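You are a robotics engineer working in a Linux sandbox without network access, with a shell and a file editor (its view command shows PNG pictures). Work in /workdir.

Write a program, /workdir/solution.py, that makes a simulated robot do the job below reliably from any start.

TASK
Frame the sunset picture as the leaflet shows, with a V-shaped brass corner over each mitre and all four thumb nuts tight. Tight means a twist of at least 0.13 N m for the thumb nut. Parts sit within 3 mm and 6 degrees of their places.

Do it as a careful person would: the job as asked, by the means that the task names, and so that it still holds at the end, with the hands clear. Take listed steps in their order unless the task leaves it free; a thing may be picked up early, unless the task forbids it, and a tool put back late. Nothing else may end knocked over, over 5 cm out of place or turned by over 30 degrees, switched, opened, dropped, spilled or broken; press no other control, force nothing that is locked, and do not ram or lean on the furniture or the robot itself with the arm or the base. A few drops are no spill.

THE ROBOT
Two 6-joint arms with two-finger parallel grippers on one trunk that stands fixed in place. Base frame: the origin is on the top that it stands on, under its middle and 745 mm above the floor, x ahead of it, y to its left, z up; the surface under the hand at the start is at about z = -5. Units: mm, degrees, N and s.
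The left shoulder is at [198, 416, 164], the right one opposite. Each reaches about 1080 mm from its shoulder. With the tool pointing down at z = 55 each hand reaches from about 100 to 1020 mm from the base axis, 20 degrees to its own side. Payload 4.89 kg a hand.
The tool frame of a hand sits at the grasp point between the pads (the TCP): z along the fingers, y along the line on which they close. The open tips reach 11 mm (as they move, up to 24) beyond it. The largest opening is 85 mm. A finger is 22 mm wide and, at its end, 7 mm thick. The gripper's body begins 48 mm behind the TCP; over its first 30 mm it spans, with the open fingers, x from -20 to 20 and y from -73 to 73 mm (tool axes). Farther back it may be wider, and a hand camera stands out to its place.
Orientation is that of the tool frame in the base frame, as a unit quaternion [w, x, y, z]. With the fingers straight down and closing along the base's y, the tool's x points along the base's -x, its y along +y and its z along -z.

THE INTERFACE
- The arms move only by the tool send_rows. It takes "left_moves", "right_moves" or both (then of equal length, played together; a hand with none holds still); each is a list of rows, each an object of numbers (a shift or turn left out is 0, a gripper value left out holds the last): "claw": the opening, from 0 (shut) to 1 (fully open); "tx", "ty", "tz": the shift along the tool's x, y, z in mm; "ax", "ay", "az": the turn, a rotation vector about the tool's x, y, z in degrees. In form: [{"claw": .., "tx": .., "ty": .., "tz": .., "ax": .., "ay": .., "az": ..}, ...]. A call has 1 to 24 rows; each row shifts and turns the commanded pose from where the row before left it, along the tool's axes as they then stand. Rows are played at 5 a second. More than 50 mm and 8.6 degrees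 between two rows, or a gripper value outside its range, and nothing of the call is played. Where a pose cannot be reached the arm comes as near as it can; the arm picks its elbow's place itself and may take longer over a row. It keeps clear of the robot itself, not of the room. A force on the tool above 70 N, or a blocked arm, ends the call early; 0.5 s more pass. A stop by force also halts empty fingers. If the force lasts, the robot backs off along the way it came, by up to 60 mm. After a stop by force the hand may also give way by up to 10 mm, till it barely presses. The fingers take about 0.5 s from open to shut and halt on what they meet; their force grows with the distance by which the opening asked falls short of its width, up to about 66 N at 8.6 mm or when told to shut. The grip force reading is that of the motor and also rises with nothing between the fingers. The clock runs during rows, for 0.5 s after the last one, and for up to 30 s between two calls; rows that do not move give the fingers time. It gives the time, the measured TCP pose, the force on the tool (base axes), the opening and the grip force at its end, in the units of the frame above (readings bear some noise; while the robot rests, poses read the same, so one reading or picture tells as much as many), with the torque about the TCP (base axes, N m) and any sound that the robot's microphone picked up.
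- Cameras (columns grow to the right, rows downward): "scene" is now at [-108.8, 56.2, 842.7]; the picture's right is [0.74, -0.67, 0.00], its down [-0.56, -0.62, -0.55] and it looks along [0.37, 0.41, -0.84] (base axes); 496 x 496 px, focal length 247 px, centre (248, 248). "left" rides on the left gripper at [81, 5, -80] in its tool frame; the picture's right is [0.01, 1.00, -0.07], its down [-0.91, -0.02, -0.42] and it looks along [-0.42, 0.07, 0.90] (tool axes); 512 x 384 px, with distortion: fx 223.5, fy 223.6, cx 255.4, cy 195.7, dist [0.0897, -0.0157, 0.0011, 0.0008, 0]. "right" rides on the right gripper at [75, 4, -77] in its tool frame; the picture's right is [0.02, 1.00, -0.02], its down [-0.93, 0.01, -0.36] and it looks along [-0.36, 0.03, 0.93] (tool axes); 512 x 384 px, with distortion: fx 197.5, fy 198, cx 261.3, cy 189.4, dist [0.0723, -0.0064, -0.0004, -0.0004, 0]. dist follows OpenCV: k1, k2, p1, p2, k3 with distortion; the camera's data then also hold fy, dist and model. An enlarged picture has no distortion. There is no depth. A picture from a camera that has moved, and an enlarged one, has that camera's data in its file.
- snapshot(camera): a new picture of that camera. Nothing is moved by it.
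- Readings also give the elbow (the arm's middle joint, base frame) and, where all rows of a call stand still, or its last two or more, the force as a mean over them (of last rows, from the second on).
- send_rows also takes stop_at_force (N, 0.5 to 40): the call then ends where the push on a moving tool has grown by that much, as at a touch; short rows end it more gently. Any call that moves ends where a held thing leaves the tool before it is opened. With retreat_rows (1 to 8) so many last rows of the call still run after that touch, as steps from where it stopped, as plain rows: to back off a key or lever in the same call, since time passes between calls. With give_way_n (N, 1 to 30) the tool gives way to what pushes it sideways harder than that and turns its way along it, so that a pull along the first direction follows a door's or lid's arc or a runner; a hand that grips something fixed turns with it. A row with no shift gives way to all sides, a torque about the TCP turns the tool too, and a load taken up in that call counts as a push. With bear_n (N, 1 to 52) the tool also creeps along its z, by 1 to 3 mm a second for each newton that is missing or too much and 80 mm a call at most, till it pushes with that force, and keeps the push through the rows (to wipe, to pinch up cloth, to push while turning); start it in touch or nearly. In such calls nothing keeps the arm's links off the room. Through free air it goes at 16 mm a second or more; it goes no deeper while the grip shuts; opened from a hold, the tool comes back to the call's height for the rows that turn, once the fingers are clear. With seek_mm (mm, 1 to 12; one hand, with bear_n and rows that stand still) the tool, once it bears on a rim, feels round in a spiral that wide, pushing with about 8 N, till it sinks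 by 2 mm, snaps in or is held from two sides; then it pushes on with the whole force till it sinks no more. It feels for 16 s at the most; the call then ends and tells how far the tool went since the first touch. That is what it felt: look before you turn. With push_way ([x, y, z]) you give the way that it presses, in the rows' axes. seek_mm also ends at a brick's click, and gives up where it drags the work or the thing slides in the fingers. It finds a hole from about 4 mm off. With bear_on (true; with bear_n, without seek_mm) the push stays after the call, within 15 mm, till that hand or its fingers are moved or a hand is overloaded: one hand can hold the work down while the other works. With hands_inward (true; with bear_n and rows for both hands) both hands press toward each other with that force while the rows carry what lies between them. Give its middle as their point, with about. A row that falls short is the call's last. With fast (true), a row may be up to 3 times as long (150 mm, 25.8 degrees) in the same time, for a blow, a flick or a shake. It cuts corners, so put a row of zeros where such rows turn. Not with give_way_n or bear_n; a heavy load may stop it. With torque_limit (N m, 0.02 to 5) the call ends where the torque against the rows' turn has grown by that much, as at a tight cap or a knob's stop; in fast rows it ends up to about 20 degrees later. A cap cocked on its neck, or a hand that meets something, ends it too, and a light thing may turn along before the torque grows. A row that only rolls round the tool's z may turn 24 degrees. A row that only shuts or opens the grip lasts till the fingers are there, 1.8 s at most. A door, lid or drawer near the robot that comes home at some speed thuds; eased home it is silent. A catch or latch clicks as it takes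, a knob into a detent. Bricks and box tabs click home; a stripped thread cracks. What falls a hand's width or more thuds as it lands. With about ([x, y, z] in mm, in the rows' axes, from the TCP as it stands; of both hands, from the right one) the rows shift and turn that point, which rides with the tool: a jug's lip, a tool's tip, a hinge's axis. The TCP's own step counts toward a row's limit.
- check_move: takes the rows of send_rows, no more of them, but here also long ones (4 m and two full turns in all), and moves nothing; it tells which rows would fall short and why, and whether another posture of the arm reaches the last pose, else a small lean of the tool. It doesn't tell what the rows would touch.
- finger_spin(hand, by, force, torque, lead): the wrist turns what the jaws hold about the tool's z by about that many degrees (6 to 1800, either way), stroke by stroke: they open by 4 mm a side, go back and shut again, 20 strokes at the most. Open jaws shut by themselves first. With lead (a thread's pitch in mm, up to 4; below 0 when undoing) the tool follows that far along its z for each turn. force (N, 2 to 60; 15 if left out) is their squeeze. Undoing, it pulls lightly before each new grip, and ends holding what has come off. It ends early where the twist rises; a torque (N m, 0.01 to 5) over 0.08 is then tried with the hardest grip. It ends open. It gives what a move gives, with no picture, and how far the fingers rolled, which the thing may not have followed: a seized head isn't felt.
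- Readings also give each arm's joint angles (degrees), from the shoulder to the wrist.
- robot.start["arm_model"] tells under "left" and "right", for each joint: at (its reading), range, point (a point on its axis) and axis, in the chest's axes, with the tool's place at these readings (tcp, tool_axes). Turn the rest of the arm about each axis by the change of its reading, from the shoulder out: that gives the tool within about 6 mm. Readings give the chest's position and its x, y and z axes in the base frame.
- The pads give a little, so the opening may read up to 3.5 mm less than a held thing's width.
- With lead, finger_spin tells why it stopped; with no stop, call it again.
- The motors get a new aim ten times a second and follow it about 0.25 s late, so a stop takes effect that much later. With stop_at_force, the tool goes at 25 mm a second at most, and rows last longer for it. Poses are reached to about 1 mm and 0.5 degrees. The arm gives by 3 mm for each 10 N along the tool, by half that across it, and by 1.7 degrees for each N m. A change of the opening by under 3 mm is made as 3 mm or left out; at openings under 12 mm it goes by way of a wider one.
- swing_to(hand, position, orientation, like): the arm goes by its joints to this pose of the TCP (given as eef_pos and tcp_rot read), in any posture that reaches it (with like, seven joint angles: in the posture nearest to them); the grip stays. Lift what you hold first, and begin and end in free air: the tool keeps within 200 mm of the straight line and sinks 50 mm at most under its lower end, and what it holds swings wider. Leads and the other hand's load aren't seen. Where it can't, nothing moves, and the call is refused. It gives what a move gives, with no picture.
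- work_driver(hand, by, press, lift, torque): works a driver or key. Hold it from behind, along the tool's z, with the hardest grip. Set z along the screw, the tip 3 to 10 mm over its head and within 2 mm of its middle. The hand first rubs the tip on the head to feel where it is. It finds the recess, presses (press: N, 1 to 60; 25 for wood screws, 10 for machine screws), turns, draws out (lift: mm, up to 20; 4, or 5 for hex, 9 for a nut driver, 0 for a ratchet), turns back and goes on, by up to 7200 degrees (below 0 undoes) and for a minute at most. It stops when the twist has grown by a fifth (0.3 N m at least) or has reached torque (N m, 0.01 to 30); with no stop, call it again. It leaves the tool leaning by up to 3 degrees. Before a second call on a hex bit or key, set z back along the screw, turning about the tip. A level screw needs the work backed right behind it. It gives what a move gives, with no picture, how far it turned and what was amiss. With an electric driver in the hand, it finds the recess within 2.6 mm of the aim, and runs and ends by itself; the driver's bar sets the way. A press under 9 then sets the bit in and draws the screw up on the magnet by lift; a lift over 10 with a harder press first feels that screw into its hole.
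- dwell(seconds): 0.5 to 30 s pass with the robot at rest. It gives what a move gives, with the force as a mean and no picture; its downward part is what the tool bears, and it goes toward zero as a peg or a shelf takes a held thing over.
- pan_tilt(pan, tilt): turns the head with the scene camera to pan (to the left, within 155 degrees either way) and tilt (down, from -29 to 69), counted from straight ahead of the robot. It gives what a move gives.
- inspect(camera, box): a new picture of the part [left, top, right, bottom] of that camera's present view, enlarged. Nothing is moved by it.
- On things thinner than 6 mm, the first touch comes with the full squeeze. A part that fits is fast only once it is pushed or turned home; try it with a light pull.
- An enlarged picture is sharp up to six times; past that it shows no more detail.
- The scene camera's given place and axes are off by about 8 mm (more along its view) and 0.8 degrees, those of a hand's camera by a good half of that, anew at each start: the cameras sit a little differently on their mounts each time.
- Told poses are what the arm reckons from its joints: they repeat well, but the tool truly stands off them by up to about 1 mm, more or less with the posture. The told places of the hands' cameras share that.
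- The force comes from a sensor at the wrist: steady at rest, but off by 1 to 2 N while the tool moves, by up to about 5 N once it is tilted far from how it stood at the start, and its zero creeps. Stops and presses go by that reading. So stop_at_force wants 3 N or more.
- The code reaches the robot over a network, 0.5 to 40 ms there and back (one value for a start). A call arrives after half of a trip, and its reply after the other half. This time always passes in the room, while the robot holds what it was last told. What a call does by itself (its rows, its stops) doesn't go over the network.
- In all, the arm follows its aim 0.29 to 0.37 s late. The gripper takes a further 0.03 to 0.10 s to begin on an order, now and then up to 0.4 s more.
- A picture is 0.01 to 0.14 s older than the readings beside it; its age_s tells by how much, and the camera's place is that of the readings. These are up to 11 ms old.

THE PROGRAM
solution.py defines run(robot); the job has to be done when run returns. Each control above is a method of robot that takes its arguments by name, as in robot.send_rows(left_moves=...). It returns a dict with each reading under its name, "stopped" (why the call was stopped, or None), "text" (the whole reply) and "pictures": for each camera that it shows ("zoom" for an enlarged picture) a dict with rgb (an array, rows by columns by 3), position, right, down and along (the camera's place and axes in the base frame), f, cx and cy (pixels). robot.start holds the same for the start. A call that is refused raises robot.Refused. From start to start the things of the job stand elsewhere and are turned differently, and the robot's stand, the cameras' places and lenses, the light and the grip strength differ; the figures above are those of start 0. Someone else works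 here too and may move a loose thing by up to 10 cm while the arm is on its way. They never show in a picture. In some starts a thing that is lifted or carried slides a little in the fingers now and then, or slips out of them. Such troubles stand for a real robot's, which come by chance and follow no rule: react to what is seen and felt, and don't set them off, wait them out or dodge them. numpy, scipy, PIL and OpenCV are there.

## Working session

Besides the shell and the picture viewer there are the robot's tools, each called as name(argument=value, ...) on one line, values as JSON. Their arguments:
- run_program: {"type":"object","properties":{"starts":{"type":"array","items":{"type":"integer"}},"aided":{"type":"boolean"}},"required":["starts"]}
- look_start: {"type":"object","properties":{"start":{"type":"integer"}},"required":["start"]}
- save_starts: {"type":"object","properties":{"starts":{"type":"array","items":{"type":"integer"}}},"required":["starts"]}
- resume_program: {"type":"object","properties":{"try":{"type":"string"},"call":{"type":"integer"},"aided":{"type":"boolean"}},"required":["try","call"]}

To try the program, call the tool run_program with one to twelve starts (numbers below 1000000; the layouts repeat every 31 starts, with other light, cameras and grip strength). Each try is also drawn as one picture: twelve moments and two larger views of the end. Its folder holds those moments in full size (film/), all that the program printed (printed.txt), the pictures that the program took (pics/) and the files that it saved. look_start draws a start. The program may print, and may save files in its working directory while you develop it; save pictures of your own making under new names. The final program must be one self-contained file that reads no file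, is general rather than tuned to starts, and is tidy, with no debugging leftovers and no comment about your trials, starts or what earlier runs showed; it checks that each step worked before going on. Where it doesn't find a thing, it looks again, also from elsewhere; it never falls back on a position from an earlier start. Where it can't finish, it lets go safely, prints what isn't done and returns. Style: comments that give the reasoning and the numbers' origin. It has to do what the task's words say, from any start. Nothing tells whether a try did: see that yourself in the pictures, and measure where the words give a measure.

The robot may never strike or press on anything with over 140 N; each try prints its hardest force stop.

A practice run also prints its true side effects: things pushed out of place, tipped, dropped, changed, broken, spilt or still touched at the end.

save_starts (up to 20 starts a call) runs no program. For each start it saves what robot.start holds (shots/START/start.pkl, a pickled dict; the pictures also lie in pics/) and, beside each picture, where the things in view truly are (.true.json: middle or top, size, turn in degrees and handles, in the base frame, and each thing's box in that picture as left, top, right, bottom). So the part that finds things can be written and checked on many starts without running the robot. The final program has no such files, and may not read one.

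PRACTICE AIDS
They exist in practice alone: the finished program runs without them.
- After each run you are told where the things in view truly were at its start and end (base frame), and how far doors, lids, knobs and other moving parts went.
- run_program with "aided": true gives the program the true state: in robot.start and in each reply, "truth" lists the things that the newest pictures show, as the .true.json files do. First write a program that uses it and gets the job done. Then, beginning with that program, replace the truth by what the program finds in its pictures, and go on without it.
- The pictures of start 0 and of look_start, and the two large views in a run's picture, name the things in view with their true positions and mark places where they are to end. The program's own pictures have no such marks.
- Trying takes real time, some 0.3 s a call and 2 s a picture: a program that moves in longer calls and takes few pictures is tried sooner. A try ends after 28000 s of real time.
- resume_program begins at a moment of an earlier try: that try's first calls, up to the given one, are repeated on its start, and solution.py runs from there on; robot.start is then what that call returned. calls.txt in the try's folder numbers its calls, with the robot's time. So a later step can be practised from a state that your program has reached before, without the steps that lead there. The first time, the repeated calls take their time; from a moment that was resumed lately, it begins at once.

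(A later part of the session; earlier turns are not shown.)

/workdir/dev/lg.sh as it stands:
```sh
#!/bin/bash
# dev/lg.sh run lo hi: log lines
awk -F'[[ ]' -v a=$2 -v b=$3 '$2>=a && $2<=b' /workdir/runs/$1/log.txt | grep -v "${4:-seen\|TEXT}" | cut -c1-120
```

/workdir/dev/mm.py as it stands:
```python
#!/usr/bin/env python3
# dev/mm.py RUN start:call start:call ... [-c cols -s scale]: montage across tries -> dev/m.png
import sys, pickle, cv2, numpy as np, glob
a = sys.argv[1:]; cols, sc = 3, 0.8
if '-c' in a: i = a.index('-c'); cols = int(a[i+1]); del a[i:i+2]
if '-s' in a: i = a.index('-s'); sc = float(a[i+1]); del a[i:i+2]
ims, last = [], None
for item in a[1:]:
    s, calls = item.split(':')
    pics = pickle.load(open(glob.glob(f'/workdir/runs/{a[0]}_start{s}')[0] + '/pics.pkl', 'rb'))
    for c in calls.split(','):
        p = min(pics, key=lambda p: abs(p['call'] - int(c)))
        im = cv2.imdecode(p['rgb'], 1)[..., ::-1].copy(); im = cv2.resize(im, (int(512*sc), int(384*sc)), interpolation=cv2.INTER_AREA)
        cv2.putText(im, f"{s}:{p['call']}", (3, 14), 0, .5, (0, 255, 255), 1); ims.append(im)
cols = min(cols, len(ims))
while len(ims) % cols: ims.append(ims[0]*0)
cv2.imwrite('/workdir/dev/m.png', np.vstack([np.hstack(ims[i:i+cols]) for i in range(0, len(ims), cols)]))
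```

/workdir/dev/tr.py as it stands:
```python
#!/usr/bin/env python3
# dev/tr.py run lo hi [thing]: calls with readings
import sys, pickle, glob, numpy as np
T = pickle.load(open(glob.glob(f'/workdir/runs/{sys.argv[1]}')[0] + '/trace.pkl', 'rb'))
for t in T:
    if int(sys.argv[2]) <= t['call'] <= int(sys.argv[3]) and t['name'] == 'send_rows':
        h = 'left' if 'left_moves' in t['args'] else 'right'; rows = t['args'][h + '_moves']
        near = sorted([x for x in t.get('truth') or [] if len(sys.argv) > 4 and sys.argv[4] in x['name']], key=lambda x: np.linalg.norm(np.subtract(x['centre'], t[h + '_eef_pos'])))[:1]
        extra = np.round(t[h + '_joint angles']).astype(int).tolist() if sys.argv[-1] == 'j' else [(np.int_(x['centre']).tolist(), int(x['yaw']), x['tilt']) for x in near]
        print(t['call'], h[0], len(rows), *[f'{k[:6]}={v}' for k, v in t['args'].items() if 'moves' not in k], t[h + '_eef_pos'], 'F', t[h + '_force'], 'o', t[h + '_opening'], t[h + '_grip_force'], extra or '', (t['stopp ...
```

run_program(starts=[407,408,409,410,411,412,413,414,416,417], aided=true)

```text
start 407: the program ran to its end; ended at 1466 s after 880 calls; force stops 0; side effects: none; picture: runs/051_start407/film.png
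truly, at the start (base frame, mm): frame back panel middle [298.0, 21.0, 23.0], turned 68.0 degrees; sunset picture middle [345.0, 534.0, 77.0], turned -6.0 degrees; black spacer middle [226.0, 363.0, 12.0], turned -112.0 degrees; cream window mount middle [421.0, 318.0, 14.0], turned -107.0 degrees; clear pane middle [340.0, 491.0, 77.0], turned -6.0 degrees; long frame rail middle [288.0, -209.0, 10.0], turned 174.0 degrees; short frame rail middle [119.0, -90.0, 10.0], turned -107.0 degrees; long frame rail middle [322.0, -168.0, 10.0], turned -6.0 degrees; short frame rail middle [353.0, -288.0, 10.0], turned -16.0 degrees; brass corner middle [245.0, -351.0, 13.0], turned 88.0 degrees; brass corner middle [325.0, -369.0, 13.0], turned -93.0 degrees; brass corner middle [404.0, -386.0, 13.0], turned -78.0 degrees; thumb nut middle [436.0, 47.0, 6.0], turned -61.0 degrees; thumb nut middle [435.0, 157.0, 6.0], turned -5.0 degrees; thumb nut middle [437.0, -227.0, 6.0], turned 125.0 degrees; framing leaflet middle [592.0, -26.0, 136.0], turned -96.0 degrees
truly, at the end (base frame, mm): frame back panel middle [295.0, 23.0, 23.0], turned 68.0 degrees; sunset picture middle [294.0, 24.0, 14.0], turned -112.0 degrees; cream window mount middle [295.0, 23.0, 22.0], turned -112.0 degrees; clear pane middle [294.0, 24.0, 24.0], turned 68.0 degrees; long frame rail middle [222.0, 52.0, 23.0], turned -112.0 degrees; short frame rail middle [257.0, -71.0, 23.0], turned -22.0 degrees; long frame rail middle [367.0, -5.0, 23.0], turned 68.0 degrees; short frame rail middle [332.0, 117.0, 23.0], turned 158.0 degrees; brass corner middle [378.0, 78.0, 35.0], turned 158.0 degrees; brass corner middle [210.0, -31.0, 35.0], turned -22.0 degrees; brass corner middle [271.0, 121.0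, 35.0], turned -112.0 degrees; brass corner middle [318.0, -74.0, 35.0], turned 68.0 degrees; thumb nut middle [262.0, 142.0, 44.0], turned 38.0 degrees; thumb nut middle [189.0, -41.0, 44.0], turned 6.0 degrees; thumb nut middle [327.0, -96.0, 44.0], turned 55.0 degrees; thumb nut middle [400.0, 87.0, 44.0], turned 124.0 degrees
[259] Trouble with a long rail: the long rail has moved.
[267] Trouble with a long rail: the long rail is not where it seemed to be.
end step 19 sim 1466 real 2493 cpu 147

start 408: the program ran to its end; ended at 1322 s after 848 calls; force stops 0; side effects: none; picture: runs/051_start408/film.png
truly, at the start (base frame, mm): frame back panel middle [295.0, 126.0, 21.0], turned -89.0 degrees; black spacer middle [243.0, 396.0, 11.0], turned -91.0 degrees; cream window mount middle [434.0, 384.0, 10.0], turned -88.0 degrees; clear pane middle [294.0, 574.0, 80.0], turned 180.0 degrees; long frame rail middle [181.0, -263.0, 7.0], turned 178.0 degrees; short frame rail middle [341.0, -32.0, 7.0], turned -2.0 degrees; long frame rail middle [296.0, -100.0, 7.0], turned -7.0 degrees; short frame rail middle [228.0, -162.0, 7.0], turned -178.0 degrees; brass corner middle [199.0, -371.0, 10.0], turned -82.0 degrees; brass corner middle [275.0, -356.0, 10.0], turned 116.0 degrees; brass corner middle [362.0, -352.0, 10.0], turned -83.0 degrees; brass corner middle [437.0, -345.0, 10.0], turned 94.0 degrees; thumb nut middle [439.0, 29.0, 3.0], turned -57.0 degrees; thumb nut middle [468.0, 231.0, 3.0], turned 35.0 degrees; thumb nut middle [433.0, 103.0, 3.0], turned 117.0 degrees; thumb nut middle [134.0, -44.0, 3.0], turned 5.0 degrees
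truly, at the end (base frame, mm): frame back panel middle [284.0, 127.0, 21.0], turned -90.0 degrees; sunset picture middle [284.0, 126.0, 11.0], turned -89.0 degrees; cream window mount middle [285.0, 127.0, 19.0], turned -89.0 degrees; clear pane middle [284.0, 126.0, 22.0], turned 91.0 degrees; long frame rail middle [369.0, 127.0, 21.0], turned 90.0 degrees; short frame rail middle [285.0, 16.0, 21.0], turned 1.0 degrees; long frame rail middle [200.0, 126.0, 21.0], turned -90.0 degrees; short frame rail middle [284.0, 238.0, 21.0], turned -180.0 degrees; brass corner middle [348.0, 38.0, 34.0], turned 90.0 degrees; brass corner middle [222.0, 37.0, 34.0], turned 1.0 degrees; brass corner middle [221.0, 216.0, 34.0], turned -90.0 degrees; brass corner middle [347.0, 216.0, 34.0], turned -180.0 degrees; thumb nut middle [202.0, 233.0, 43.0], turned -123.0 degrees; thumb nut middle [204.0, 19.0, 43.0], turned -44.0 degrees; thumb nut middle [365.0, 235.0, 43.0], turned 53.0 degrees; thumb nut middle [367.0, 20.0, 43.0], turned -169.0 degrees
[290] Trouble with a short rail: the short rail has moved.
[413] Trouble with a brass corner: the right arm: stopped in row 5 (right hand): the held thing left the tool; the commanded pose is now the measured one.
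end step 19 sim 1322 real 2005 cpu 91

start 409: the program ran to its end; ended at 699 s after 271 calls; force stops 0; side effects: none; picture: runs/051_start409/film.png
truly, at the start (base frame, mm): frame back panel middle [264.0, 324.0, 20.0], turned -82.0 degrees; sunset picture middle [283.0, 695.0, 73.0], turned 3.0 degrees; black spacer middle [227.0, 564.0, 11.0], turned -88.0 degrees; cream window mount middle [399.0, 559.0, 10.0], turned -76.0 degrees; clear pane middle [281.0, 737.0, 73.0], turned 3.0 degrees; long frame rail middle [258.0, 133.0, 7.0], turned -2.0 degrees; short frame rail middle [320.0, -72.0, 7.0], turned -172.0 degrees; long frame rail middle [288.0, 25.0, 7.0], turned 11.0 degrees; short frame rail middle [119.0, -31.0, 7.0], turned 117.0 degrees; brass corner middle [231.0, -138.0, 11.0], turned -89.0 degrees; brass corner middle [318.0, -137.0, 11.0], turned -83.0 degrees; brass corner middle [401.0, -134.0, 11.0], turned -84.0 degrees; brass corner middle [484.0, -135.0, 11.0], turned 80.0 degrees; thumb nut middle [453.0, 389.0, 4.0], turned -114.0 degrees; thumb nut middle [455.0, 201.0, 4.0], turned -111.0 degrees; thumb nut middle [483.0, 35.0, 4.0], turned -179.0 degrees
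truly, at the end (base frame, mm): frame back panel middle [283.0, 323.0, 20.0], turned -85.0 degrees; sunset picture middle [282.0, 323.0, 11.0], turned -85.0 degrees; black spacer middle [227.0, 564.0, 11.0], turned -88.0 degrees; cream window mount middle [399.0, 559.0, 10.0], turned -76.0 degrees; clear pane middle [281.0, 737.0, 73.0], turned 3.0 degrees; long frame rail middle [258.0, 133.0, 7.0], turned -2.0 degrees; short frame rail middle [320.0, -72.0, 7.0], turned -172.0 degrees; long frame rail middle [288.0, 25.0, 7.0], turned 11.0 degrees; short frame rail middle [119.0, -31.0, 7.0], turned 117.0 degrees; brass corner middle [231.0, -138.0, 11.0], turned -89.0 degrees; brass corner middle [318.0, -137.0, 11.0], turned -83.0 degrees; brass corner middle [401.0, -134.0, 11.0], turned -84.0 degrees; brass corner middle [484.0, -135.0, 11.0], turned 80.0 degrees; thumb nut middle [453.0, 389.0, 4.0], turned -114.0 degrees; thumb nut middle [455.0, 201.0, 4.0], turned -111.0 degrees
[126] Trouble with the picture: the picture does not lie flat on the panel.
[143] Trouble with the picture: the picture cannot be brought to the panel.
[161] Trouble with the picture: the picture cannot be brought to the panel.
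[178] Trouble with the picture: the picture cannot be brought to the panel.
[195] Trouble with the picture: the picture cannot be brought to the panel.
[213] Trouble with the picture: the picture cannot be brought to the panel.
[230] Trouble with the picture: the picture cannot be brought to the panel.
[248] Trouble with the picture: the picture cannot be brought to the panel.
[265] Trouble with the picture: the picture cannot be brought to the panel.
[266] NOT DONE from step 2
end step 2 sim 699 real 972 cpu 265

start 410: the program ran to its end; ended at 1353 s after 882 calls; force stops 0; side effects: none; picture: runs/051_start410/film.png
truly, at the start (base frame, mm): frame back panel middle [358.0, 67.0, 22.0], turned -98.0 degrees; black spacer middle [295.0, 348.0, 13.0], turned -107.0 degrees; cream window mount middle [462.0, 319.0, 12.0], turned -101.0 degrees; clear pane middle [394.0, 460.0, 80.0], turned -7.0 degrees; long frame rail middle [330.0, -213.0, 9.0], turned -14.0 degrees; short frame rail middle [304.0, -94.0, 9.0], turned 6.0 degrees; long frame rail middle [353.0, -170.0, 9.0], turned -13.0 degrees; short frame rail middle [309.0, -284.0, 9.0], turned 0.0 degrees; brass corner middle [254.0, -354.0, 13.0], turned -100.0 degrees; brass corner middle [324.0, -370.0, 13.0], turned -105.0 degrees; brass corner middle [402.0, -378.0, 13.0], turned 61.0 degrees; brass corner middle [478.0, -399.0, 13.0], turned 66.0 degrees; thumb nut middle [501.0, 107.0, 5.0], turned -167.0 degrees; thumb nut middle [452.0, -149.0, 5.0], turned -101.0 degrees; framing leaflet middle [643.0, -58.0, 136.0], turned -97.0 degrees; corner rest middle [370.0, -380.0, 4.0], turned -103.0 degrees
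truly, at the end (base frame, mm): frame back panel middle [354.0, 67.0, 22.0], turned -99.0 degrees; sunset picture middle [354.0, 67.0, 13.0], turned -98.0 degrees; cream window mount middle [354.0, 67.0, 21.0], turned -98.0 degrees; clear pane middle [354.0, 66.0, 24.0], turned -99.0 degrees; long frame rail middle [273.0, 80.0, 22.0], turned -99.0 degrees; short frame rail middle [338.0, -39.0, 22.0], turned -9.0 degrees; long frame rail middle [436.0, 54.0, 22.0], turned 81.0 degrees; short frame rail middle [370.0, 173.0, 22.0], turned 172.0 degrees; brass corner middle [402.0, -28.0, 35.0], turned 81.0 degrees; brass corner middle [428.0, 143.0, 35.0], turned 171.0 degrees; brass corner middle [281.0, -10.0, 35.0], turned -9.0 degrees; brass corner middle [306.0, 162.0, 35.0], turned -99.0 degrees; thumb nut middle [292.0, 182.0, 44.0], turned 97.0 degrees; thumb nut middle [448.0, 158.0, 44.0], turned -94.0 degrees; thumb nut middle [417.0, -48.0, 44.0], turned -94.0 degrees; thumb nut middle [261.0, -24.0, 44.0], turned 177.0 degrees
[316] Trouble with a short rail: the short rail has moved.
[472] Trouble with a brass corner: the right arm: stopped in row 5 (right hand): the held thing left the tool; the commanded pose is now the measured one.
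end step 19 sim 1353 real 2141 cpu 83

start 411: the program ran to its end; ended at 1415 s after 886 calls; force stops 0; side effects: none; picture: runs/051_start411/film.png
truly, at the start (base frame, mm): frame back panel middle [255.0, 203.0, 20.0], turned -6.0 degrees; sunset picture middle [294.0, 630.0, 77.0], turned -177.0 degrees; black spacer middle [248.0, 508.0, 9.0], turned -86.0 degrees; cream window mount middle [448.0, 502.0, 8.0], turned -82.0 degrees; long frame rail middle [336.0, -142.0, 6.0], turned 13.0 degrees; short frame rail middle [365.0, -4.0, 6.0], turned -176.0 degrees; long frame rail middle [377.0, -52.0, 6.0], turned 4.0 degrees; short frame rail middle [331.0, 58.0, 6.0], turned 16.0 degrees; brass corner middle [129.0, -244.0, 9.0], turned 118.0 degrees; brass corner middle [211.0, -236.0, 9.0], turned -80.0 degrees; brass corner middle [286.0, -226.0, 9.0], turned -82.0 degrees; brass corner middle [370.0, -213.0, 9.0], turned 122.0 degrees; thumb nut middle [465.0, 164.0, 2.0], turned -69.0 degrees; thumb nut middle [426.0, 276.0, 2.0], turned 138.0 degrees; thumb nut middle [500.0, 48.0, 2.0], turned 161.0 degrees; thumb nut middle [401.0, 130.0, 2.0], turned -16.0 degrees
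truly, at the end (base frame, mm): frame back panel middle [245.0, 175.0, 20.0], turned 9.0 degrees; sunset picture middle [244.0, 176.0, 10.0], turned -171.0 degrees; cream window mount middle [245.0, 175.0, 18.0], turned 9.0 degrees; clear pane middle [245.0, 176.0, 21.0], turned -171.0 degrees; long frame rail middle [233.0, 256.0, 20.0], turned -171.0 degrees; short frame rail middle [350.0, 192.0, 20.0], turned 98.0 degrees; long frame rail middle [257.0, 95.0, 20.0], turned 9.0 degrees; short frame rail middle [139.0, 160.0, 20.0], turned -82.0 degrees; brass corner middle [338.0, 128.0, 33.0], turned 98.0 degrees; brass corner middle [169.0, 103.0, 33.0], turned 9.0 degrees; brass corner middle [151.0, 222.0, 33.0], turned -81.0 degrees; brass corner middle [320.0, 249.0, 33.0], turned -172.0 degrees; thumb nut middle [131.0, 237.0, 41.0], turned -145.0 degrees; thumb nut middle [358.0, 114.0, 41.0], turned 144.0 degrees; thumb nut middle [335.0, 268.0, 41.0], turned -130.0 degrees; thumb nut middle [154.0, 83.0, 41.0], turned 54.0 degrees
truly, parts that move: light switch rocker turns from -7 (shut) to 7 (open) degrees: 7 at the start, 7 to 7 on the way, 7 at the end
[401] Trouble with a brass corner: the right arm: stopped in row 5 (right hand): the held thing left the tool; the commanded pose is now the measured one.
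end step 19 sim 1415 real 2235 cpu 93

start 412: the program ran to its end; ended at 1362 s after 963 calls; force stops 0; side effects: none; picture: runs/051_start412/film.png
truly, at the start (base frame, mm): frame back panel middle [257.0, 62.0, 20.0], turned -177.0 degrees; black spacer middle [446.0, 399.0, 10.0], turned 70.0 degrees; cream window mount middle [269.0, 394.0, 9.0], turned 91.0 degrees; long frame rail middle [279.0, -177.0, 7.0], turned 179.0 degrees; short frame rail middle [317.0, -223.0, 7.0], turned -2.0 degrees; long frame rail middle [386.0, -84.0, 7.0], turned 20.0 degrees; short frame rail middle [33.0, -190.0, 7.0], turned -121.0 degrees; brass corner middle [257.0, -281.0, 10.0], turned -105.0 degrees; brass corner middle [337.0, -294.0, 10.0], turned -86.0 degrees; brass corner middle [417.0, -298.0, 10.0], turned 91.0 degrees; brass corner middle [494.0, -302.0, 10.0], turned 109.0 degrees; thumb nut middle [404.0, 216.0, 3.0], turned 35.0 degrees; thumb nut middle [486.0, 36.0, 3.0], turned -165.0 degrees; corner rest middle [378.0, -300.0, 3.0], turned -96.0 degrees; framing leaflet middle [614.0, 27.0, 132.0], turned -89.0 degrees; folded orange t-shirt middle [327.0, -569.0, 26.0]
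truly, at the end (base frame, mm): frame back panel middle [257.0, 61.0, 20.0], turned -178.0 degrees; sunset picture middle [257.0, 61.0, 11.0], turned -178.0 degrees; cream window mount middle [257.0, 61.0, 19.0], turned 3.0 degrees; clear pane middle [257.0, 62.0, 21.0], turned -178.0 degrees; long frame rail middle [261.0, -17.0, 20.0], turned 2.0 degrees; short frame rail middle [359.0, 66.0, 20.0], turned 93.0 degrees; long frame rail middle [254.0, 139.0, 20.0], turned -177.0 degrees; short frame rail middle [156.0, 57.0, 20.0], turned -87.0 degrees; brass corner middle [178.0, 0.0, 32.0], turned 3.0 degrees; brass corner middle [173.0, 115.0, 32.0], turned -88.0 degrees; brass corner middle [342.0, 7.0, 32.0], turned 93.0 degrees; brass corner middle [337.0, 123.0, 32.0], turned -177.0 degrees; thumb nut middle [359.0, -9.0, 41.0], turned -136.0 degrees; thumb nut middle [156.0, 132.0, 41.0], turned 22.0 degrees; thumb nut middle [353.0, 140.0, 41.0], turned 86.0 degrees; thumb nut middle [162.0, -17.0, 41.0], turned 30.0 degrees
truly, parts that move: light switch rocker turns from -7 (shut) to 7 (open) degrees: 7 at the start, 7 to 7 on the way, 7 at the end
end step 19 sim 1362 real 2901 cpu 77

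start 413: the program ran to its end; ended at 584 s after 221 calls; force stops 0; side effects: none; picture: runs/051_start413/film.png
truly, at the start (base frame, mm): frame back panel middle [284.0, 9.0, 23.0], turned -90.0 degrees; sunset picture middle [264.0, 431.0, 76.0], turned 2.0 degrees; black spacer middle [291.0, 292.0, 14.0], turned -93.0 degrees; cream window mount middle [466.0, 284.0, 13.0], turned -93.0 degrees; long frame rail middle [305.0, -145.0, 10.0], turned 10.0 degrees; short frame rail middle [39.0, -266.0, 10.0], turned -170.0 degrees; long frame rail middle [275.0, -314.0, 10.0], turned 7.0 degrees; short frame rail middle [291.0, -227.0, 10.0], turned 4.0 degrees; brass corner middle [307.0, -408.0, 13.0], turned 92.0 degrees; brass corner middle [378.0, -438.0, 13.0], turned 92.0 degrees; brass corner middle [450.0, -475.0, 13.0], turned -109.0 degrees; thumb nut middle [433.0, 95.0, 6.0], turned 12.0 degrees; thumb nut middle [436.0, -43.0, 6.0], turned -72.0 degrees; framing leaflet middle [591.0, -41.0, 129.0], turned -87.0 degrees; corner rest middle [343.0, -431.0, 5.0], turned -112.0 degrees; folded orange t-shirt middle [266.0, -676.0, 29.0]
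truly, at the end (base frame, mm): frame back panel middle [284.0, 9.0, 23.0], turned -90.0 degrees; sunset picture middle [268.0, 431.0, 76.0], turned 2.0 degrees; black spacer middle [291.0, 292.0, 14.0], turned -93.0 degrees; cream window mount middle [480.0, 278.0, 13.0], turned -92.0 degrees; clear pane middle [263.0, 473.0, 76.0], turned 2.0 degrees; long frame rail middle [305.0, -145.0, 10.0], turned 10.0 degrees; short frame rail middle [39.0, -266.0, 10.0], turned -170.0 degrees; long frame rail middle [275.0, -314.0, 10.0], turned 7.0 degrees; short frame rail middle [291.0, -227.0, 10.0], turned 4.0 degrees; brass corner middle [233.0, -386.0, 13.0], turned 62.0 degrees; brass corner middle [307.0, -408.0, 13.0], turned 92.0 degrees; brass corner middle [378.0, -438.0, 13.0], turned 92.0 degrees; brass corner middle [450.0, -475.0, 13.0], turned -109.0 degrees; thumb nut middle [433.0, 95.0, 6.0], turned 12.0 degrees; thumb nut middle [436.0, -43.0, 6.0], turned -72.0 degrees; thumb nut middle [141.0, -8.0, 6.0], turned -18.0 degrees
truly, parts that move: door lever turns from 0 (shut) to 40 (open) degrees: -0 at the start, -0 to -0 on the way, -0 at the end
[98] Trouble with the picture: the left arm: stopped in row 5 (left hand): the held thing left the tool; the commanded pose is now the measured one.
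[118] Trouble with the picture: the picture cannot be brought to the panel.
[131] Trouble with the picture: the picture is not in sight.
[145] Trouble with the picture: the picture is not in sight.
[158] Trouble with the picture: the picture is not in sight.
[173] Trouble with the picture: the picture is not in sight.
[187] Trouble with the picture: the picture is not in sight.
[203] Trouble with the picture: the picture is not in sight.
[216] Trouble with the picture: the picture is not in sight.
[217] NOT DONE from step 2
end step 2 sim 584 real 807 cpu 260

start 414: the program ran to its end; ended at 1246 s after 824 calls; force stops 0; side effects: none; picture: runs/051_start414/film.png
truly, at the start (base frame, mm): frame back panel middle [319.0, 588.0, 17.0], turned -14.0 degrees; sunset picture middle [410.0, 991.0, 73.0], turned -6.0 degrees; black spacer middle [389.0, 831.0, 1.0], turned -99.0 degrees; cream window mount middle [551.0, 841.0, 5.0], turned -96.0 degrees; clear pane middle [415.0, 1035.0, 73.0], turned -6.0 degrees; long frame rail middle [293.0, 426.0, 4.0], turned 8.0 degrees; short frame rail middle [309.0, 300.0, 4.0], turned -23.0 degrees; long frame rail middle [369.0, 347.0, 4.0], turned -16.0 degrees; short frame rail middle [69.0, 215.0, 4.0], turned 100.0 degrees; brass corner middle [285.0, 204.0, 7.0], turned 80.0 degrees; brass corner middle [365.0, 178.0, 7.0], turned -122.0 degrees; brass corner middle [449.0, 158.0, 7.0], turned -82.0 degrees; brass corner middle [535.0, 135.0, 7.0], turned -113.0 degrees; thumb nut middle [508.0, 598.0, -1.0], turned 131.0 degrees; thumb nut middle [435.0, 235.0, -1.0], turned -160.0 degrees; corner rest middle [407.0, 168.0, -1.0], turned -106.0 degrees
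truly, at the end (base frame, mm): frame back panel middle [335.0, 623.0, 17.0], turned -36.0 degrees; sunset picture middle [336.0, 623.0, 8.0], turned -36.0 degrees; cream window mount middle [335.0, 623.0, 15.0], turned 143.0 degrees; clear pane middle [335.0, 623.0, 18.0], turned -36.0 degrees; long frame rail middle [287.0, 558.0, 17.0], turned -37.0 degrees; short frame rail middle [421.0, 560.0, 17.0], turned 54.0 degrees; long frame rail middle [383.0, 688.0, 17.0], turned 144.0 degrees; short frame rail middle [250.0, 686.0, 17.0], turned -126.0 degrees; brass corner middle [369.0, 523.0, 30.0], turned 54.0 degrees; brass corner middle [231.0, 625.0, 30.0], turned -36.0 degrees; brass corner middle [441.0, 621.0, 30.0], turned 144.0 degrees; brass corner middle [302.0, 723.0, 30.0], turned -126.0 degrees; thumb nut middle [299.0, 746.0, 38.0], turned 101.0 degrees; thumb nut middle [372.0, 499.0, 38.0], turned 0.0 degrees; thumb nut middle [464.0, 624.0, 38.0], turned 82.0 degrees; thumb nut middle [206.0, 621.0, 38.0], turned 27.0 degrees
truly, parts that move: light switch rocker turns from -7 (shut) to 7 (open) degrees: 7 at the start, 7 to 7 on the way, 7 at the end
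[283] Trouble with a short rail: the short rail has moved.
end step 19 sim 1246 real 2076 cpu 103

start 416: the program ran to its end; ended at 1682 s after 1067 calls; force stops 0; side effects: none; picture: runs/051_start416/film.png
truly, at the start (base frame, mm): frame back panel middle [292.0, 380.0, 16.0], turned -93.0 degrees; sunset picture middle [312.0, 823.0, 72.0], turned -1.0 degrees; black spacer middle [312.0, 699.0, 6.0], turned -89.0 degrees; cream window mount middle [491.0, 662.0, 5.0], turned -105.0 degrees; long frame rail middle [330.0, 191.0, 3.0], turned 2.0 degrees; short frame rail middle [32.0, 218.0, 3.0], turned 81.0 degrees; long frame rail middle [353.0, 133.0, 3.0], turned 177.0 degrees; short frame rail middle [306.0, 90.0, 3.0], turned -6.0 degrees; brass corner middle [112.0, -9.0, 7.0], turned -94.0 degrees; brass corner middle [188.0, -10.0, 7.0], turned -93.0 degrees; brass corner middle [261.0, -9.0, 7.0], turned 66.0 degrees; brass corner middle [347.0, -10.0, 7.0], turned 63.0 degrees; thumb nut middle [476.0, 495.0, -1.0], turned -54.0 degrees; thumb nut middle [423.0, 462.0, -1.0], turned 115.0 degrees; thumb nut middle [485.0, 333.0, -1.0], turned 174.0 degrees; thumb nut middle [434.0, 320.0, -1.0], turned 54.0 degrees
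truly, at the end (base frame, mm): frame back panel middle [333.0, 385.0, 16.0], turned -109.0 degrees; sunset picture middle [333.0, 385.0, 7.0], turned -109.0 degrees; cream window mount middle [333.0, 385.0, 15.0], turned 71.0 degrees; clear pane middle [332.0, 385.0, 18.0], turned -109.0 degrees; long frame rail middle [256.0, 410.0, 16.0], turned -109.0 degrees; short frame rail middle [366.0, 485.0, 16.0], turned 161.0 degrees; long frame rail middle [409.0, 360.0, 16.0], turned 72.0 degrees; short frame rail middle [299.0, 285.0, 16.0], turned -19.0 degrees; brass corner middle [416.0, 446.0, 29.0], turned 162.0 degrees; brass corner middle [302.0, 485.0, 29.0], turned -109.0 degrees; brass corner middle [362.0, 285.0, 29.0], turned 71.0 degrees; brass corner middle [249.0, 324.0, 29.0], turned -18.0 degrees; thumb nut middle [438.0, 457.0, 38.0], turned -62.0 degrees; thumb nut middle [373.0, 264.0, 38.0], turned 120.0 degrees; thumb nut middle [227.0, 313.0, 38.0], turned -94.0 degrees; thumb nut middle [292.0, 506.0, 38.0], turned -63.0 degrees
[137] Trouble with the spacer: the left arm: stopped in row 6 (left hand): the held thing left the tool; the commanded pose is now the measured one.
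[574] Trouble with a thumb nut: the fingers met something beside the nut.
end step 19 sim 1682 real 2888 cpu 285

start 417: the program ran to its end; ended at 1286 s after 838 calls; force stops 0; side effects: none; picture: runs/051_start417/film.png
truly, at the start (base frame, mm): frame back panel middle [327.0, 63.0, 16.0], turned -91.0 degrees; sunset picture middle [283.0, 469.0, 75.0], turned 4.0 degrees; black spacer middle [312.0, 315.0, 4.0], turned -89.0 degrees; cream window mount middle [518.0, 335.0, 3.0], turned -74.0 degrees; long frame rail middle [212.0, -280.0, 2.0], turned 172.0 degrees; short frame rail middle [50.0, -198.0, 2.0], turned 99.0 degrees; long frame rail middle [402.0, -175.0, 2.0], turned -164.0 degrees; short frame rail middle [275.0, -102.0, 2.0], turned 175.0 degrees; brass corner middle [324.0, -414.0, 4.0], turned 121.0 degrees; brass corner middle [413.0, -388.0, 4.0], turned 96.0 degrees; brass corner middle [489.0, -372.0, 4.0], turned 105.0 degrees; brass corner middle [575.0, -350.0, 4.0], turned -71.0 degrees; thumb nut middle [480.0, 15.0, -2.0], turned 59.0 degrees; thumb nut middle [471.0, 135.0, -2.0], turned -23.0 degrees; thumb nut middle [467.0, -83.0, -2.0], turned -70.0 degrees; framing leaflet middle [623.0, 7.0, 116.0], turned -86.0 degrees
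truly, at the end (base frame, mm): frame back panel middle [335.0, 61.0, 16.0], turned -94.0 degrees; sunset picture middle [335.0, 61.0, 6.0], turned 86.0 degrees; cream window mount middle [335.0, 61.0, 14.0], turned -94.0 degrees; clear pane middle [335.0, 61.0, 17.0], turned -94.0 degrees; long frame rail middle [420.0, 55.0, 16.0], turned 86.0 degrees; short frame rail middle [342.0, 172.0, 16.0], turned 176.0 degrees; long frame rail middle [249.0, 67.0, 16.0], turned -94.0 degrees; short frame rail middle [327.0, -50.0, 16.0], turned -4.0 degrees; brass corner middle [277.0, 154.0, 30.0], turned -94.0 degrees; brass corner middle [266.0, -24.0, 30.0], turned -4.0 degrees; brass corner middle [404.0, 146.0, 30.0], turned 176.0 degrees; brass corner middle [393.0, -33.0, 30.0], turned 86.0 degrees; thumb nut middle [409.0, -52.0, 39.0], turned -171.0 degrees; thumb nut middle [246.0, -41.0, 39.0], turned 172.0 degrees; thumb nut middle [260.0, 175.0, 39.0], turned 117.0 degrees; thumb nut middle [424.0, 164.0, 39.0], turned -2.0 degrees
truly, parts that move: light switch rocker turns from -7 (shut) to 7 (open) degrees: 7 at the start, 7 to 7 on the way, 7 at the end; door lever turns from 0 (shut) to 40 (open) degrees: -0 at the start, -0 to -0 on the way, -0 at the end
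end step 19 sim 1286 real 2074 cpu 73
```

```bash
cd /workdir; dev/lg.sh 051_start409 95 162 | cut -c1-110; python dev/tr.py 051_start409 108 126 "sunset" | cut -c1-150; dev/lg.sh 051_start413 85 146 | cut -c1-110; python dev/mm.py 051 413:103,106,109,112 409:129,138 2>&1 | tail -2
```

```text
[104 215s] picture [283.7 696.9  73.4   2.2  90. ] 0.61
[104 215s] printed 24.68 wood -0.85
[104 215s] plans [(15, -1, (), 1), (15, 1, (), 1), (12, 1, (), -1)] 9
[107 226s] grip picture 2.8 2.79
[111 233s] panel [-0.02  0.54  0.06] 0.96
[112 233s] peaks [59.75] [74.91] 2.61 74.91
[115 240s] foot short 0.4
[122 255s] touch -1.55 0
[125 262s] touch -2.07 15
[126 264s] Trouble with the picture: the picture does not lie flat on the panel.
[133 272s] fallen picture [280.1 340.6  12.   94.9   0.3] 0.64
[139 287s] fallen picture [281.4 324.1  11.2  94.9   0.2] 0.71
[139 287s] plans [] 0
[139 287s] shove [-29.54  -5.21   0.  ]
[143 315s] Trouble with the picture: the picture cannot be brought to the panel.
[151 326s] fallen picture [280.  339.8  11.   94.8   0.6] 0.69
[157 341s] fallen picture [280.  339.6  11.   94.9   0.3] 0.77
[157 341s] plans [] 0
[157 341s] shove [-22.98  19.28   0.  ]
[161 368s] Trouble with the picture: the picture cannot be brought to the panel.
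108 l 5 [248.9, 694.0, 189.5] F [0.0, 0.4, -0.5] o 2.8 50.7 [([283, 696, 113], 2, 90)] 
109 l 16 [330.7, 327.4, 201.0] F [0.1, 0.4, 0.0] o 2.8 50.6 [([334, 293, 124], -85, 90)] 
110 l 1 [330.8, 327.6, 201.1] F [0.0, 0.2, 0.0] o 2.8 50.1 [([334, 293, 124], -85, 90)] 
113 l 6 [319.7, 361.2, 175.6] F [-0.3, 0.1, 0.0] o 2.8 50.0 [([279, 323, 112], -85, 55)] 
114 l 1 [320.8, 361.1, 167.4] F [-0.2, 0.4, -0.6] o 2.8 50.3 [([280, 323, 104], -85, 55)] 
115 l 20 stop_a=3 [295.7, 358.8, 130.5] F [-0.2, 1.0, -0.6] o 2.8 50.3 [([255, 321, 68], -85, 55)] row 18: the force on the tool changed by as m
116 l 3 [295.8, 358.7, 131.0] F [-0.2, 0.4, -0.3] o 38.1 0.5 [([261, 322, 62], -85, 47)] 
117 l 15 [342.5, 362.3, 52.6] F [-0.5, -0.4, 0.3] o 38.1 0.6 [([282, 323, 19], -85, 7)] 
118 l 4 stop_a=3 [343.7, 363.0, 41.7] F [-0.7, 0.1, 2.8] o 38.1 0.1 [([282, 323, 14], -85, 2)] 
119 l 6 [353.0, 363.5, 41.9] F [-0.6, 0.0, -0.2] o 38.1 0.0 [([282, 323, 11], -85, 0)] 
120 l 2 [381.7, 366.1, 83.1] F [0.1, 0.3, 0.4] o 38.1 0.0 [([282, 323, 11], -85, 0)] 
121 l 7 [312.2, 326.1, 75.5] F [0.0, -0.7, 0.9] o 0.0 44.8 [([282, 323, 11], -85, 0)] 
122 l 15 stop_a=3 [312.7, 326.0, 35.7] F [-0.5, 0.7, 1.5] o 0.0 45.6 [([282, 323, 11], -85, 0)] row 15: the force on the tool changed by as m
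123 l 5 [312.4, 325.8, 76.3] F [-0.3, -0.1, 0.1] o 0.0 44.4 [([282, 323, 11], -85, 0)] 
124 l 4 [249.1, 328.8, 77.1] F [0.3, 0.1, 0.3] o 0.0 44.9 [([282, 323, 11], -85, 0)] 
125 l 15 stop_a=3 [250.1, 328.5, 37.4] F [0.6, -0.2, 0.6] o 0.0 45.0 [([282, 323, 11], -85, 0)] row 15: the force on the tool changed by as m
126 l 5 [249.6, 328.6, 77.3] F [-0.4, 0.0, 0.3] o 0.0 44.6 [([282, 323, 11], -85, 0)] 
[85 151s] calibration right 9 [-4.14  2.25 -4.56  0.4  -0.08 -0.11 -0.13  0.03 -0.13  0.13  0.94  0.  ] 0.96
[85 151s] Done: measuring the right camera.
[85 151s] STEP 2 the picture
[94 169s] picture [ 261.3  428.8   76.6 -179.2   90. ] 0.76
[94 169s] printed -14.84 wood 0.94
[94 169s] plans [(16, 1, (), -1), (14, 1, (), 1), (12, 1, (), -1)] 10
[97 179s] grip picture 2.9 2.83
[98 181s] Trouble with the picture: the left arm: stopped in row 5 (left hand): the held thing left the tool; 
[108 196s] fallen picture [324.1 267.   10.  176.4   3.9] 0.51
[114 214s] fallen picture [492.  273.9 -12.6  85.4   7.4] 0.55
[114 214s] plans [] 0
[114 214s] shove [ 19.28 -22.98   0.  ]
[118 240s] Trouble with the picture: the picture cannot be brought to the panel.
[125 248s] fallen picture [511.5 251.    0.1 100.    0. ] 0.45
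[131 263s] fallen picture [511.5 251.    0.1 100.    0. ] 0.45
[131 263s] Trouble with the picture: the picture is not in sight.
[139 296s] fallen picture [511.5 251.    0.1 150.    0. ] 0.45
[145 314s] fallen picture [511.5 251.    0.1 150.    0. ] 0.45
[145 314s] Trouble with the picture: the picture is not in sight.
```

View /workdir/dev/m.png

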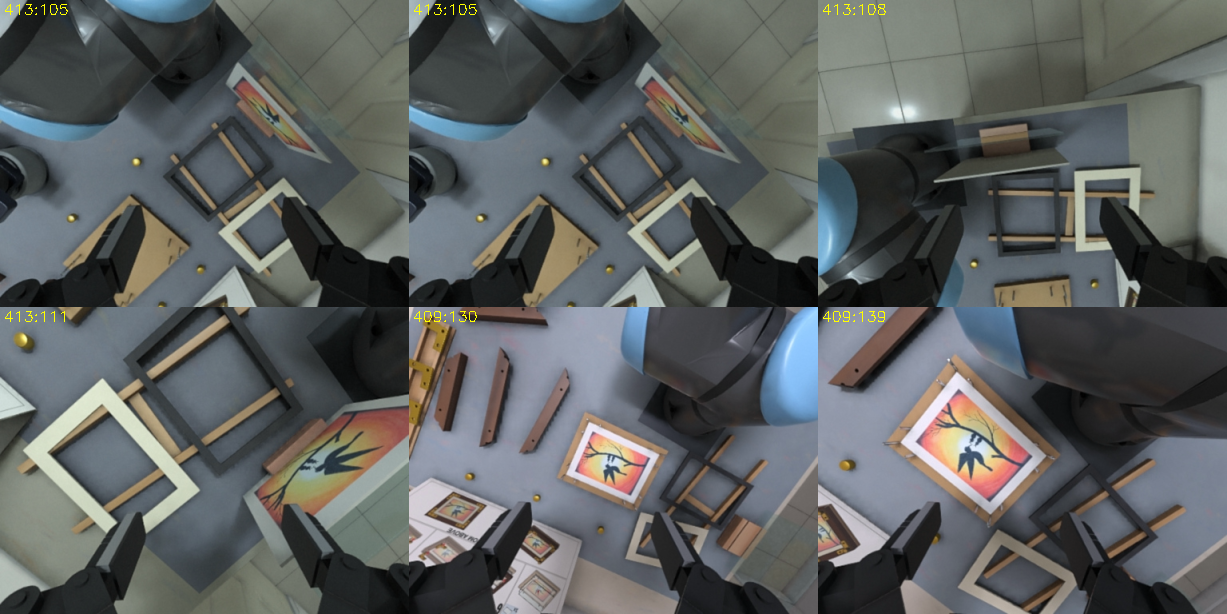

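```bash
cd /workdir; sed -n '/^def survey/,$p' src/g_survey.py; sed -n '/    def set_panel/,/    def free_seats/p;/    def forget/,/    def [a-eg-tv-z]/p' src/e_cell.py | head -50; for f in runs/04[1369]_start*/log.txt runs/05[01]_start*/log.txt; do awk '/STEP/{st=$4} /\] touch/ && st==2 && !n++ {printf "%s ", $4}' $f; done
```

```text
def survey(cell):
    """Pictures of the whole mat from a row of places 420 mm up. Each survey takes another row, to see behind things."""
    x, aside = ((-230, 0), (-370, 90), (-200, -70))[cell.surveys % 3]
    cell.surveys += 1
    pictures, yaw = [], yaw_of(cell.leaflet)
    for y in range(-380, 600, 235):
        point = apply(cell.leaflet, [x, y + aside, 0])
        arm = cell.handiest(point)
        cell.change_to(arm)
        heading = cell.heading(arm, point)  # the picture's long side goes across the mat; far places are seen at a slant
        pictures += cell.view(arm, point, 420, directions_of((yaw + 90, yaw - 90), (10, -8))
                              + directions_of((heading, heading + 180, yaw + 90, yaw - 90), (0, -12, 25, -25, -35)))
    return pictures + [cell.overview(point)]


def get_ready(cell):
    """Finds leaflet and panel, calibrates the left camera, and notes where the parts are."""
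    if cell.leaflet is None:
        find_leaflet(cell)
    pictures = survey(cell)
    for _, pose in leaflet_places(cell, pictures)[:1]:
        pose, half, share = fit_leaflet(pictures, pose)
        log('leaflet', P(pose), half, share)
        if share > 0.6:
            cell.leaflet, cell.leaflet_half = pose, half + 5
    panels = []
    for cell.scale in (0.94, 1.0, 1.06):  # kits differ in size by some percent
        panels += [(mark, Part('panel', pose, cell.scale)) for mark, pose in candidates(cell, pictures, 'panel')[:1]]
    if not panels or best_first(panels)[0][0] < 0.15:
        raise Trouble('the back panel is not in sight')
    cell.panel = best_first(panels)[0][1]
    cell.scale = cell.panel.scale
    calibrate(cell, cell.left)
    for picture in pictures[:-1]:  # the last one is the head's
        picture.pose = picture.told @ motion(cell.left.camera_error)
    take_stock(cell, pictures)
    if cell.attempt < 3 and clear_of_base(cell, cell.panel):
        find_panel_again(cell, cell.working)


def call_in_right(cell):
    """The right camera is measured now, while the panel is still bare. If that hand can't get there, it isn't used."""
    if np.linalg.norm((cell.panel.pose[:3, 3] - cell.right.chain.base)[:2]) < 880 and cell.attempt < 3:
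        if cell.attempt:
            cell.change_to(cell.left)
            find_panel_again(cell, cell.left)
        cell.change_to(cell.right)
        calibrate(cell, cell.right)


def take_stock(cell, pictures):
    """Replaces what was known of the loose parts by what these pictures show."""
    cell.parts = cell.seated(*ORDER) + cell.loose('pane')
    if not cell.seated('picture'):
        found = picture_candidates(cell, pictures)
        if not found:
            raise Trouble('the picture is not in sight')
        log('   seen picture', P(found[0][1]), found[0][0])
        note_picture(cell, found[0][1])
    cell.carry = CARRY
    for kind in LOOKS:
        if kind in ORDER and kind not in UPRIGHT and cell.free_seats(kind):
            cell.parts += [part for _, part in detect(cell, pictures, kind)[:len(cell.free_seats(kind))]]


def note_picture(cell, pose):
    """The pane hardly shows. Until the rack has been seen whole, the arms reckon with one on either side."""
    cell.parts = [part for part in cell.parts if part.kind not in ('picture', 'pane')]
    cell.parts += [Part(kind, pose @ shift(z=side * SLOT_GAP * cell.scale), cell.scale)
                   for kind, side in (('picture', 0), ('pane', -1), ('pane', 1))]
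    cell.slot = pose[:3, 3]
    cell.choose_parking()


def frame_outline(cell):
    """The edges that show where the panel is, in its frame: its own, and those of the parts that cover them."""
    outline = cell.panel.outline
    for sheet in [part for part in cell.seated('picture', *BAR) if part.done][-1:]:  # it has play, so it counts for less
        outline += sheet.outline[::2].moved(sheet.seat)
    for rail in cell.seated(*RAIL_HALF):
        outline = outline[apply(inverse(rail.seat), outline.points)[:, 1] < -RAIL_IN * cell.scale - 8]
    for rail in cell.seated(*RAIL_HALF):  # without their mitres; the sheets keep them at the outer end of their play
        edges = rail.outline
        outline += edges[(np.abs(edges.outward[:, 1]) > 0.99) | (edges.wall[:, 2] == 0)].moved(rail.seat @ shift(y=0.4))
    for corner in cell.seated('corner'):  # seen at a slant, it hides the rails' edges beside it too
        outline = outline[corner.distance(apply(cell.panel.pose, outline.points), axes=2) > 11]
        outline += corner.outline.moved(corner.seat)
    return outline


def calibrate(cell, arm):
    """Finds how the hand's camera truly sits, together with the panel's pose and, the first time, its height and scale.

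    Turned views fix the camera's place across the tool, leaning ones its place along it, near and far ones the scale."""
    centre, carry, pictures = cell.panel.pose[:3, 3], cell.carry, []
    for yaw, lean, height in ((0, 8, 400), (-90, 10, 190), (0, 12, 190), (0, -15, 220), (0, 35, 220), (90, 35, 220),
                              (90, -15, 220), (90, 10, 190), (170, 10, 200)):
        yaws = cell.heading(arm, centre) + yaw + np.array([0, -20, 20, 180])
        pictures += cell.view(arm, centre, height, directions_of(yaws, (lean, lean / 2)))
        if pictures:
            cell.carry = CARRY  # from the first view on, the hand stays over the panel
    cell.carry = carry
    if len(pictures) < 4:
        raise Trouble(f'the {arm.name} arm reaches too few views of the panel')
    first = not cell.other(arm).calibrated
    nominal, guess = cell.panel.nominal, cell.panel.pose

    def outline_at(numbers):
        return nominal.scaled(numbers[10], numbers[11]).moved(guess @ lying(*numbers[6:10]))

    spread = [5, 5, 5, 0.5, 0.5, 0.5, 8, 8, 6 if first else 0.3, 3, 0.03 if first else 1e-4, 0.05]
    numbers, share = fit_edges(pictures, outline_at, [0] * 10 + [cell.scale, 0], spread, (16, 10, 6, 4, 2, 1.2, 1),
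                               camera_at=lambda picture, numbers: picture.told @ motion(numbers[:6]))
    log('calibration', arm.name, len(pictures), numbers, share)
    if share < 0.7:
        raise Trouble(f'the {arm.name} camera could not be measured against the panel')
    arm.camera_error, arm.calibrated = numbers[:6], True
    if first:
        cell.scale = cell.panel.scale = numbers[10]
        cell.set_panel(guess @ lying(*numbers[6:10]))
        cell.table = cell.leaflet[2, 3] = cell.panel.pose[2, 3] - PANEL[2] * cell.scale


def measure_panel(cell, pictures, guess, reaches, least=0.62):
    """Fits the frame's edges; True if enough of them fit. A panel that has slid along two sides still fits by half."""
    nuts = [body for nut in cell.seated('nut') for body in Part('nut', guess @ nut.seat, cell.scale).bodies()]
    pose, share = fit_pose(pictures, frame_outline(cell), guess, reaches[0] * np.array([0.7, 0.7, 1e-4, 1e-4, 1e-4, 0.3]),
                           reaches, hidden=nuts, tolerance=0.7 * reaches[-1])
    log('panel', six_of(inverse(cell.panel.pose) @ pose)[[0, 1, 5]], share)
    if share > least:
        cell.set_panel(pose)
    return share > least


def find_panel_again(cell, arm):
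    old, outline = cell.panel.pose, frame_outline(cell)[::3]
    pictures, found = cell.view(arm, old[:3, 3], 330), []
    for pose in [old] + [pose for _, pose in candidates(cell, pictures, 'panel', old[:3, 3])[:4]]:
        pose = pose @ turn('z', 180 * (apart(old, pose)[1] > 90))
        found.append(climb(pictures, outline, pose, np.diag([2, 2, 0, 0, 0, 0.7])[[5, 0, 1, 5, 0, 1]], 12))
    if not measure_panel(cell, pictures, best_first(found)[0][1], (6, 3, 2)):
        raise Trouble('the back panel is not where it was')
    return pictures
    def set_panel(self, pose):
        self.panel.pose = pose
        for part in self.seated(*ORDER):
            part.pose = pose @ part.seat

    def unseat(self, part, reason):
        """The part will be looked for from its seat on, before any other."""
        self.parts.remove(part)
        self.parts.insert(0, part)
        part.seat = None
        self.astray.add(part.kind)
        return Trouble(f'the {part.kind} {reason}')

    def forget(self, part, reason):
    def forget(self, part, reason):
        self.parts.remove(part)
        self.parts.remove(part)
        self.mistaken.append((part.kind, part.pose[:2, 3]))
        self.mistaken.append((part.kind, part.pose[:2, 3]))
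        return Trouble(f'the {part.kind} {reason}')
        return Trouble(f'the {part.kind} {reason}')


    # Clearance
    # Clearance


    def leaflet_distance(self, points):
    def leaflet_distance(self, points):
        x, y, z = np.moveaxis(apply(inverse(self.leaflet), points), -1, 0)
        slope = np.radians(LEAFLET_SLOPE)
        wedge = np.maximum.reduce([np.cos(slope) * z - np.sin(slope) * x, np.abs(y) - self.leaflet_half, z - 285])
        return np.minimum(wedge, 185 - x)  # the wall is just behind its top

    def room_distance(self, points):
        """How far points are from the leaflet, the wall behind it, the head's stand and the sheets in the rack."""
        centres, radii = (np.array(column) for column in zip(*POLE))
        distance = np.min(np.linalg.norm(points[:, None] - centres, axis=2) - radii, axis=1)
        if self.leaflet is not None:
            distance = np.minimum(distance, self.leaflet_distance(points))
            if self.slot is None:
                distance = np.minimum(distance, box_distance(apply(inverse(self.leaflet), points), *RACK_ZONE))
        for part in self.loose(*UPRIGHT):  # thickened, so that no way passes through between two of its steps
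            distance = np.minimum(distance, part.distance(points) - 15) if part.stands else distance
        return distance

    def room_clearance(self, arm, joints):
        """The rack may stand close to the base, which turns on the spot and so needs no margin."""
        return np.min((self.room_distance(arm.chain.spheres(joints)) - arm.chain.radii)[arm.chain.swings])

-0.44 -0.04 0.1 11.13 -0.65 -0.15 -1.06 0.0 -0.18 -0.05 -0.26 0.33 0.05 -0.07 0.14 -0.28 0.44 0.38 0.13 0.35 -0.34 0.98 -0.02 14.55 -0.31 -0.21 -0.19 -0.12 0.6 -0.16 0.58 -0.11 -0.38 -0.05 -0.49 0.09 -0.36 0.23 -0.39 0.11 -0.07 -0.73 -0.55 0.03 -0.58 0.06 -0.17 0.18 -0.25 -0.34 -1.55 -0.15 -0.23 -0.45 -0.21 0.09 -0.0 
```

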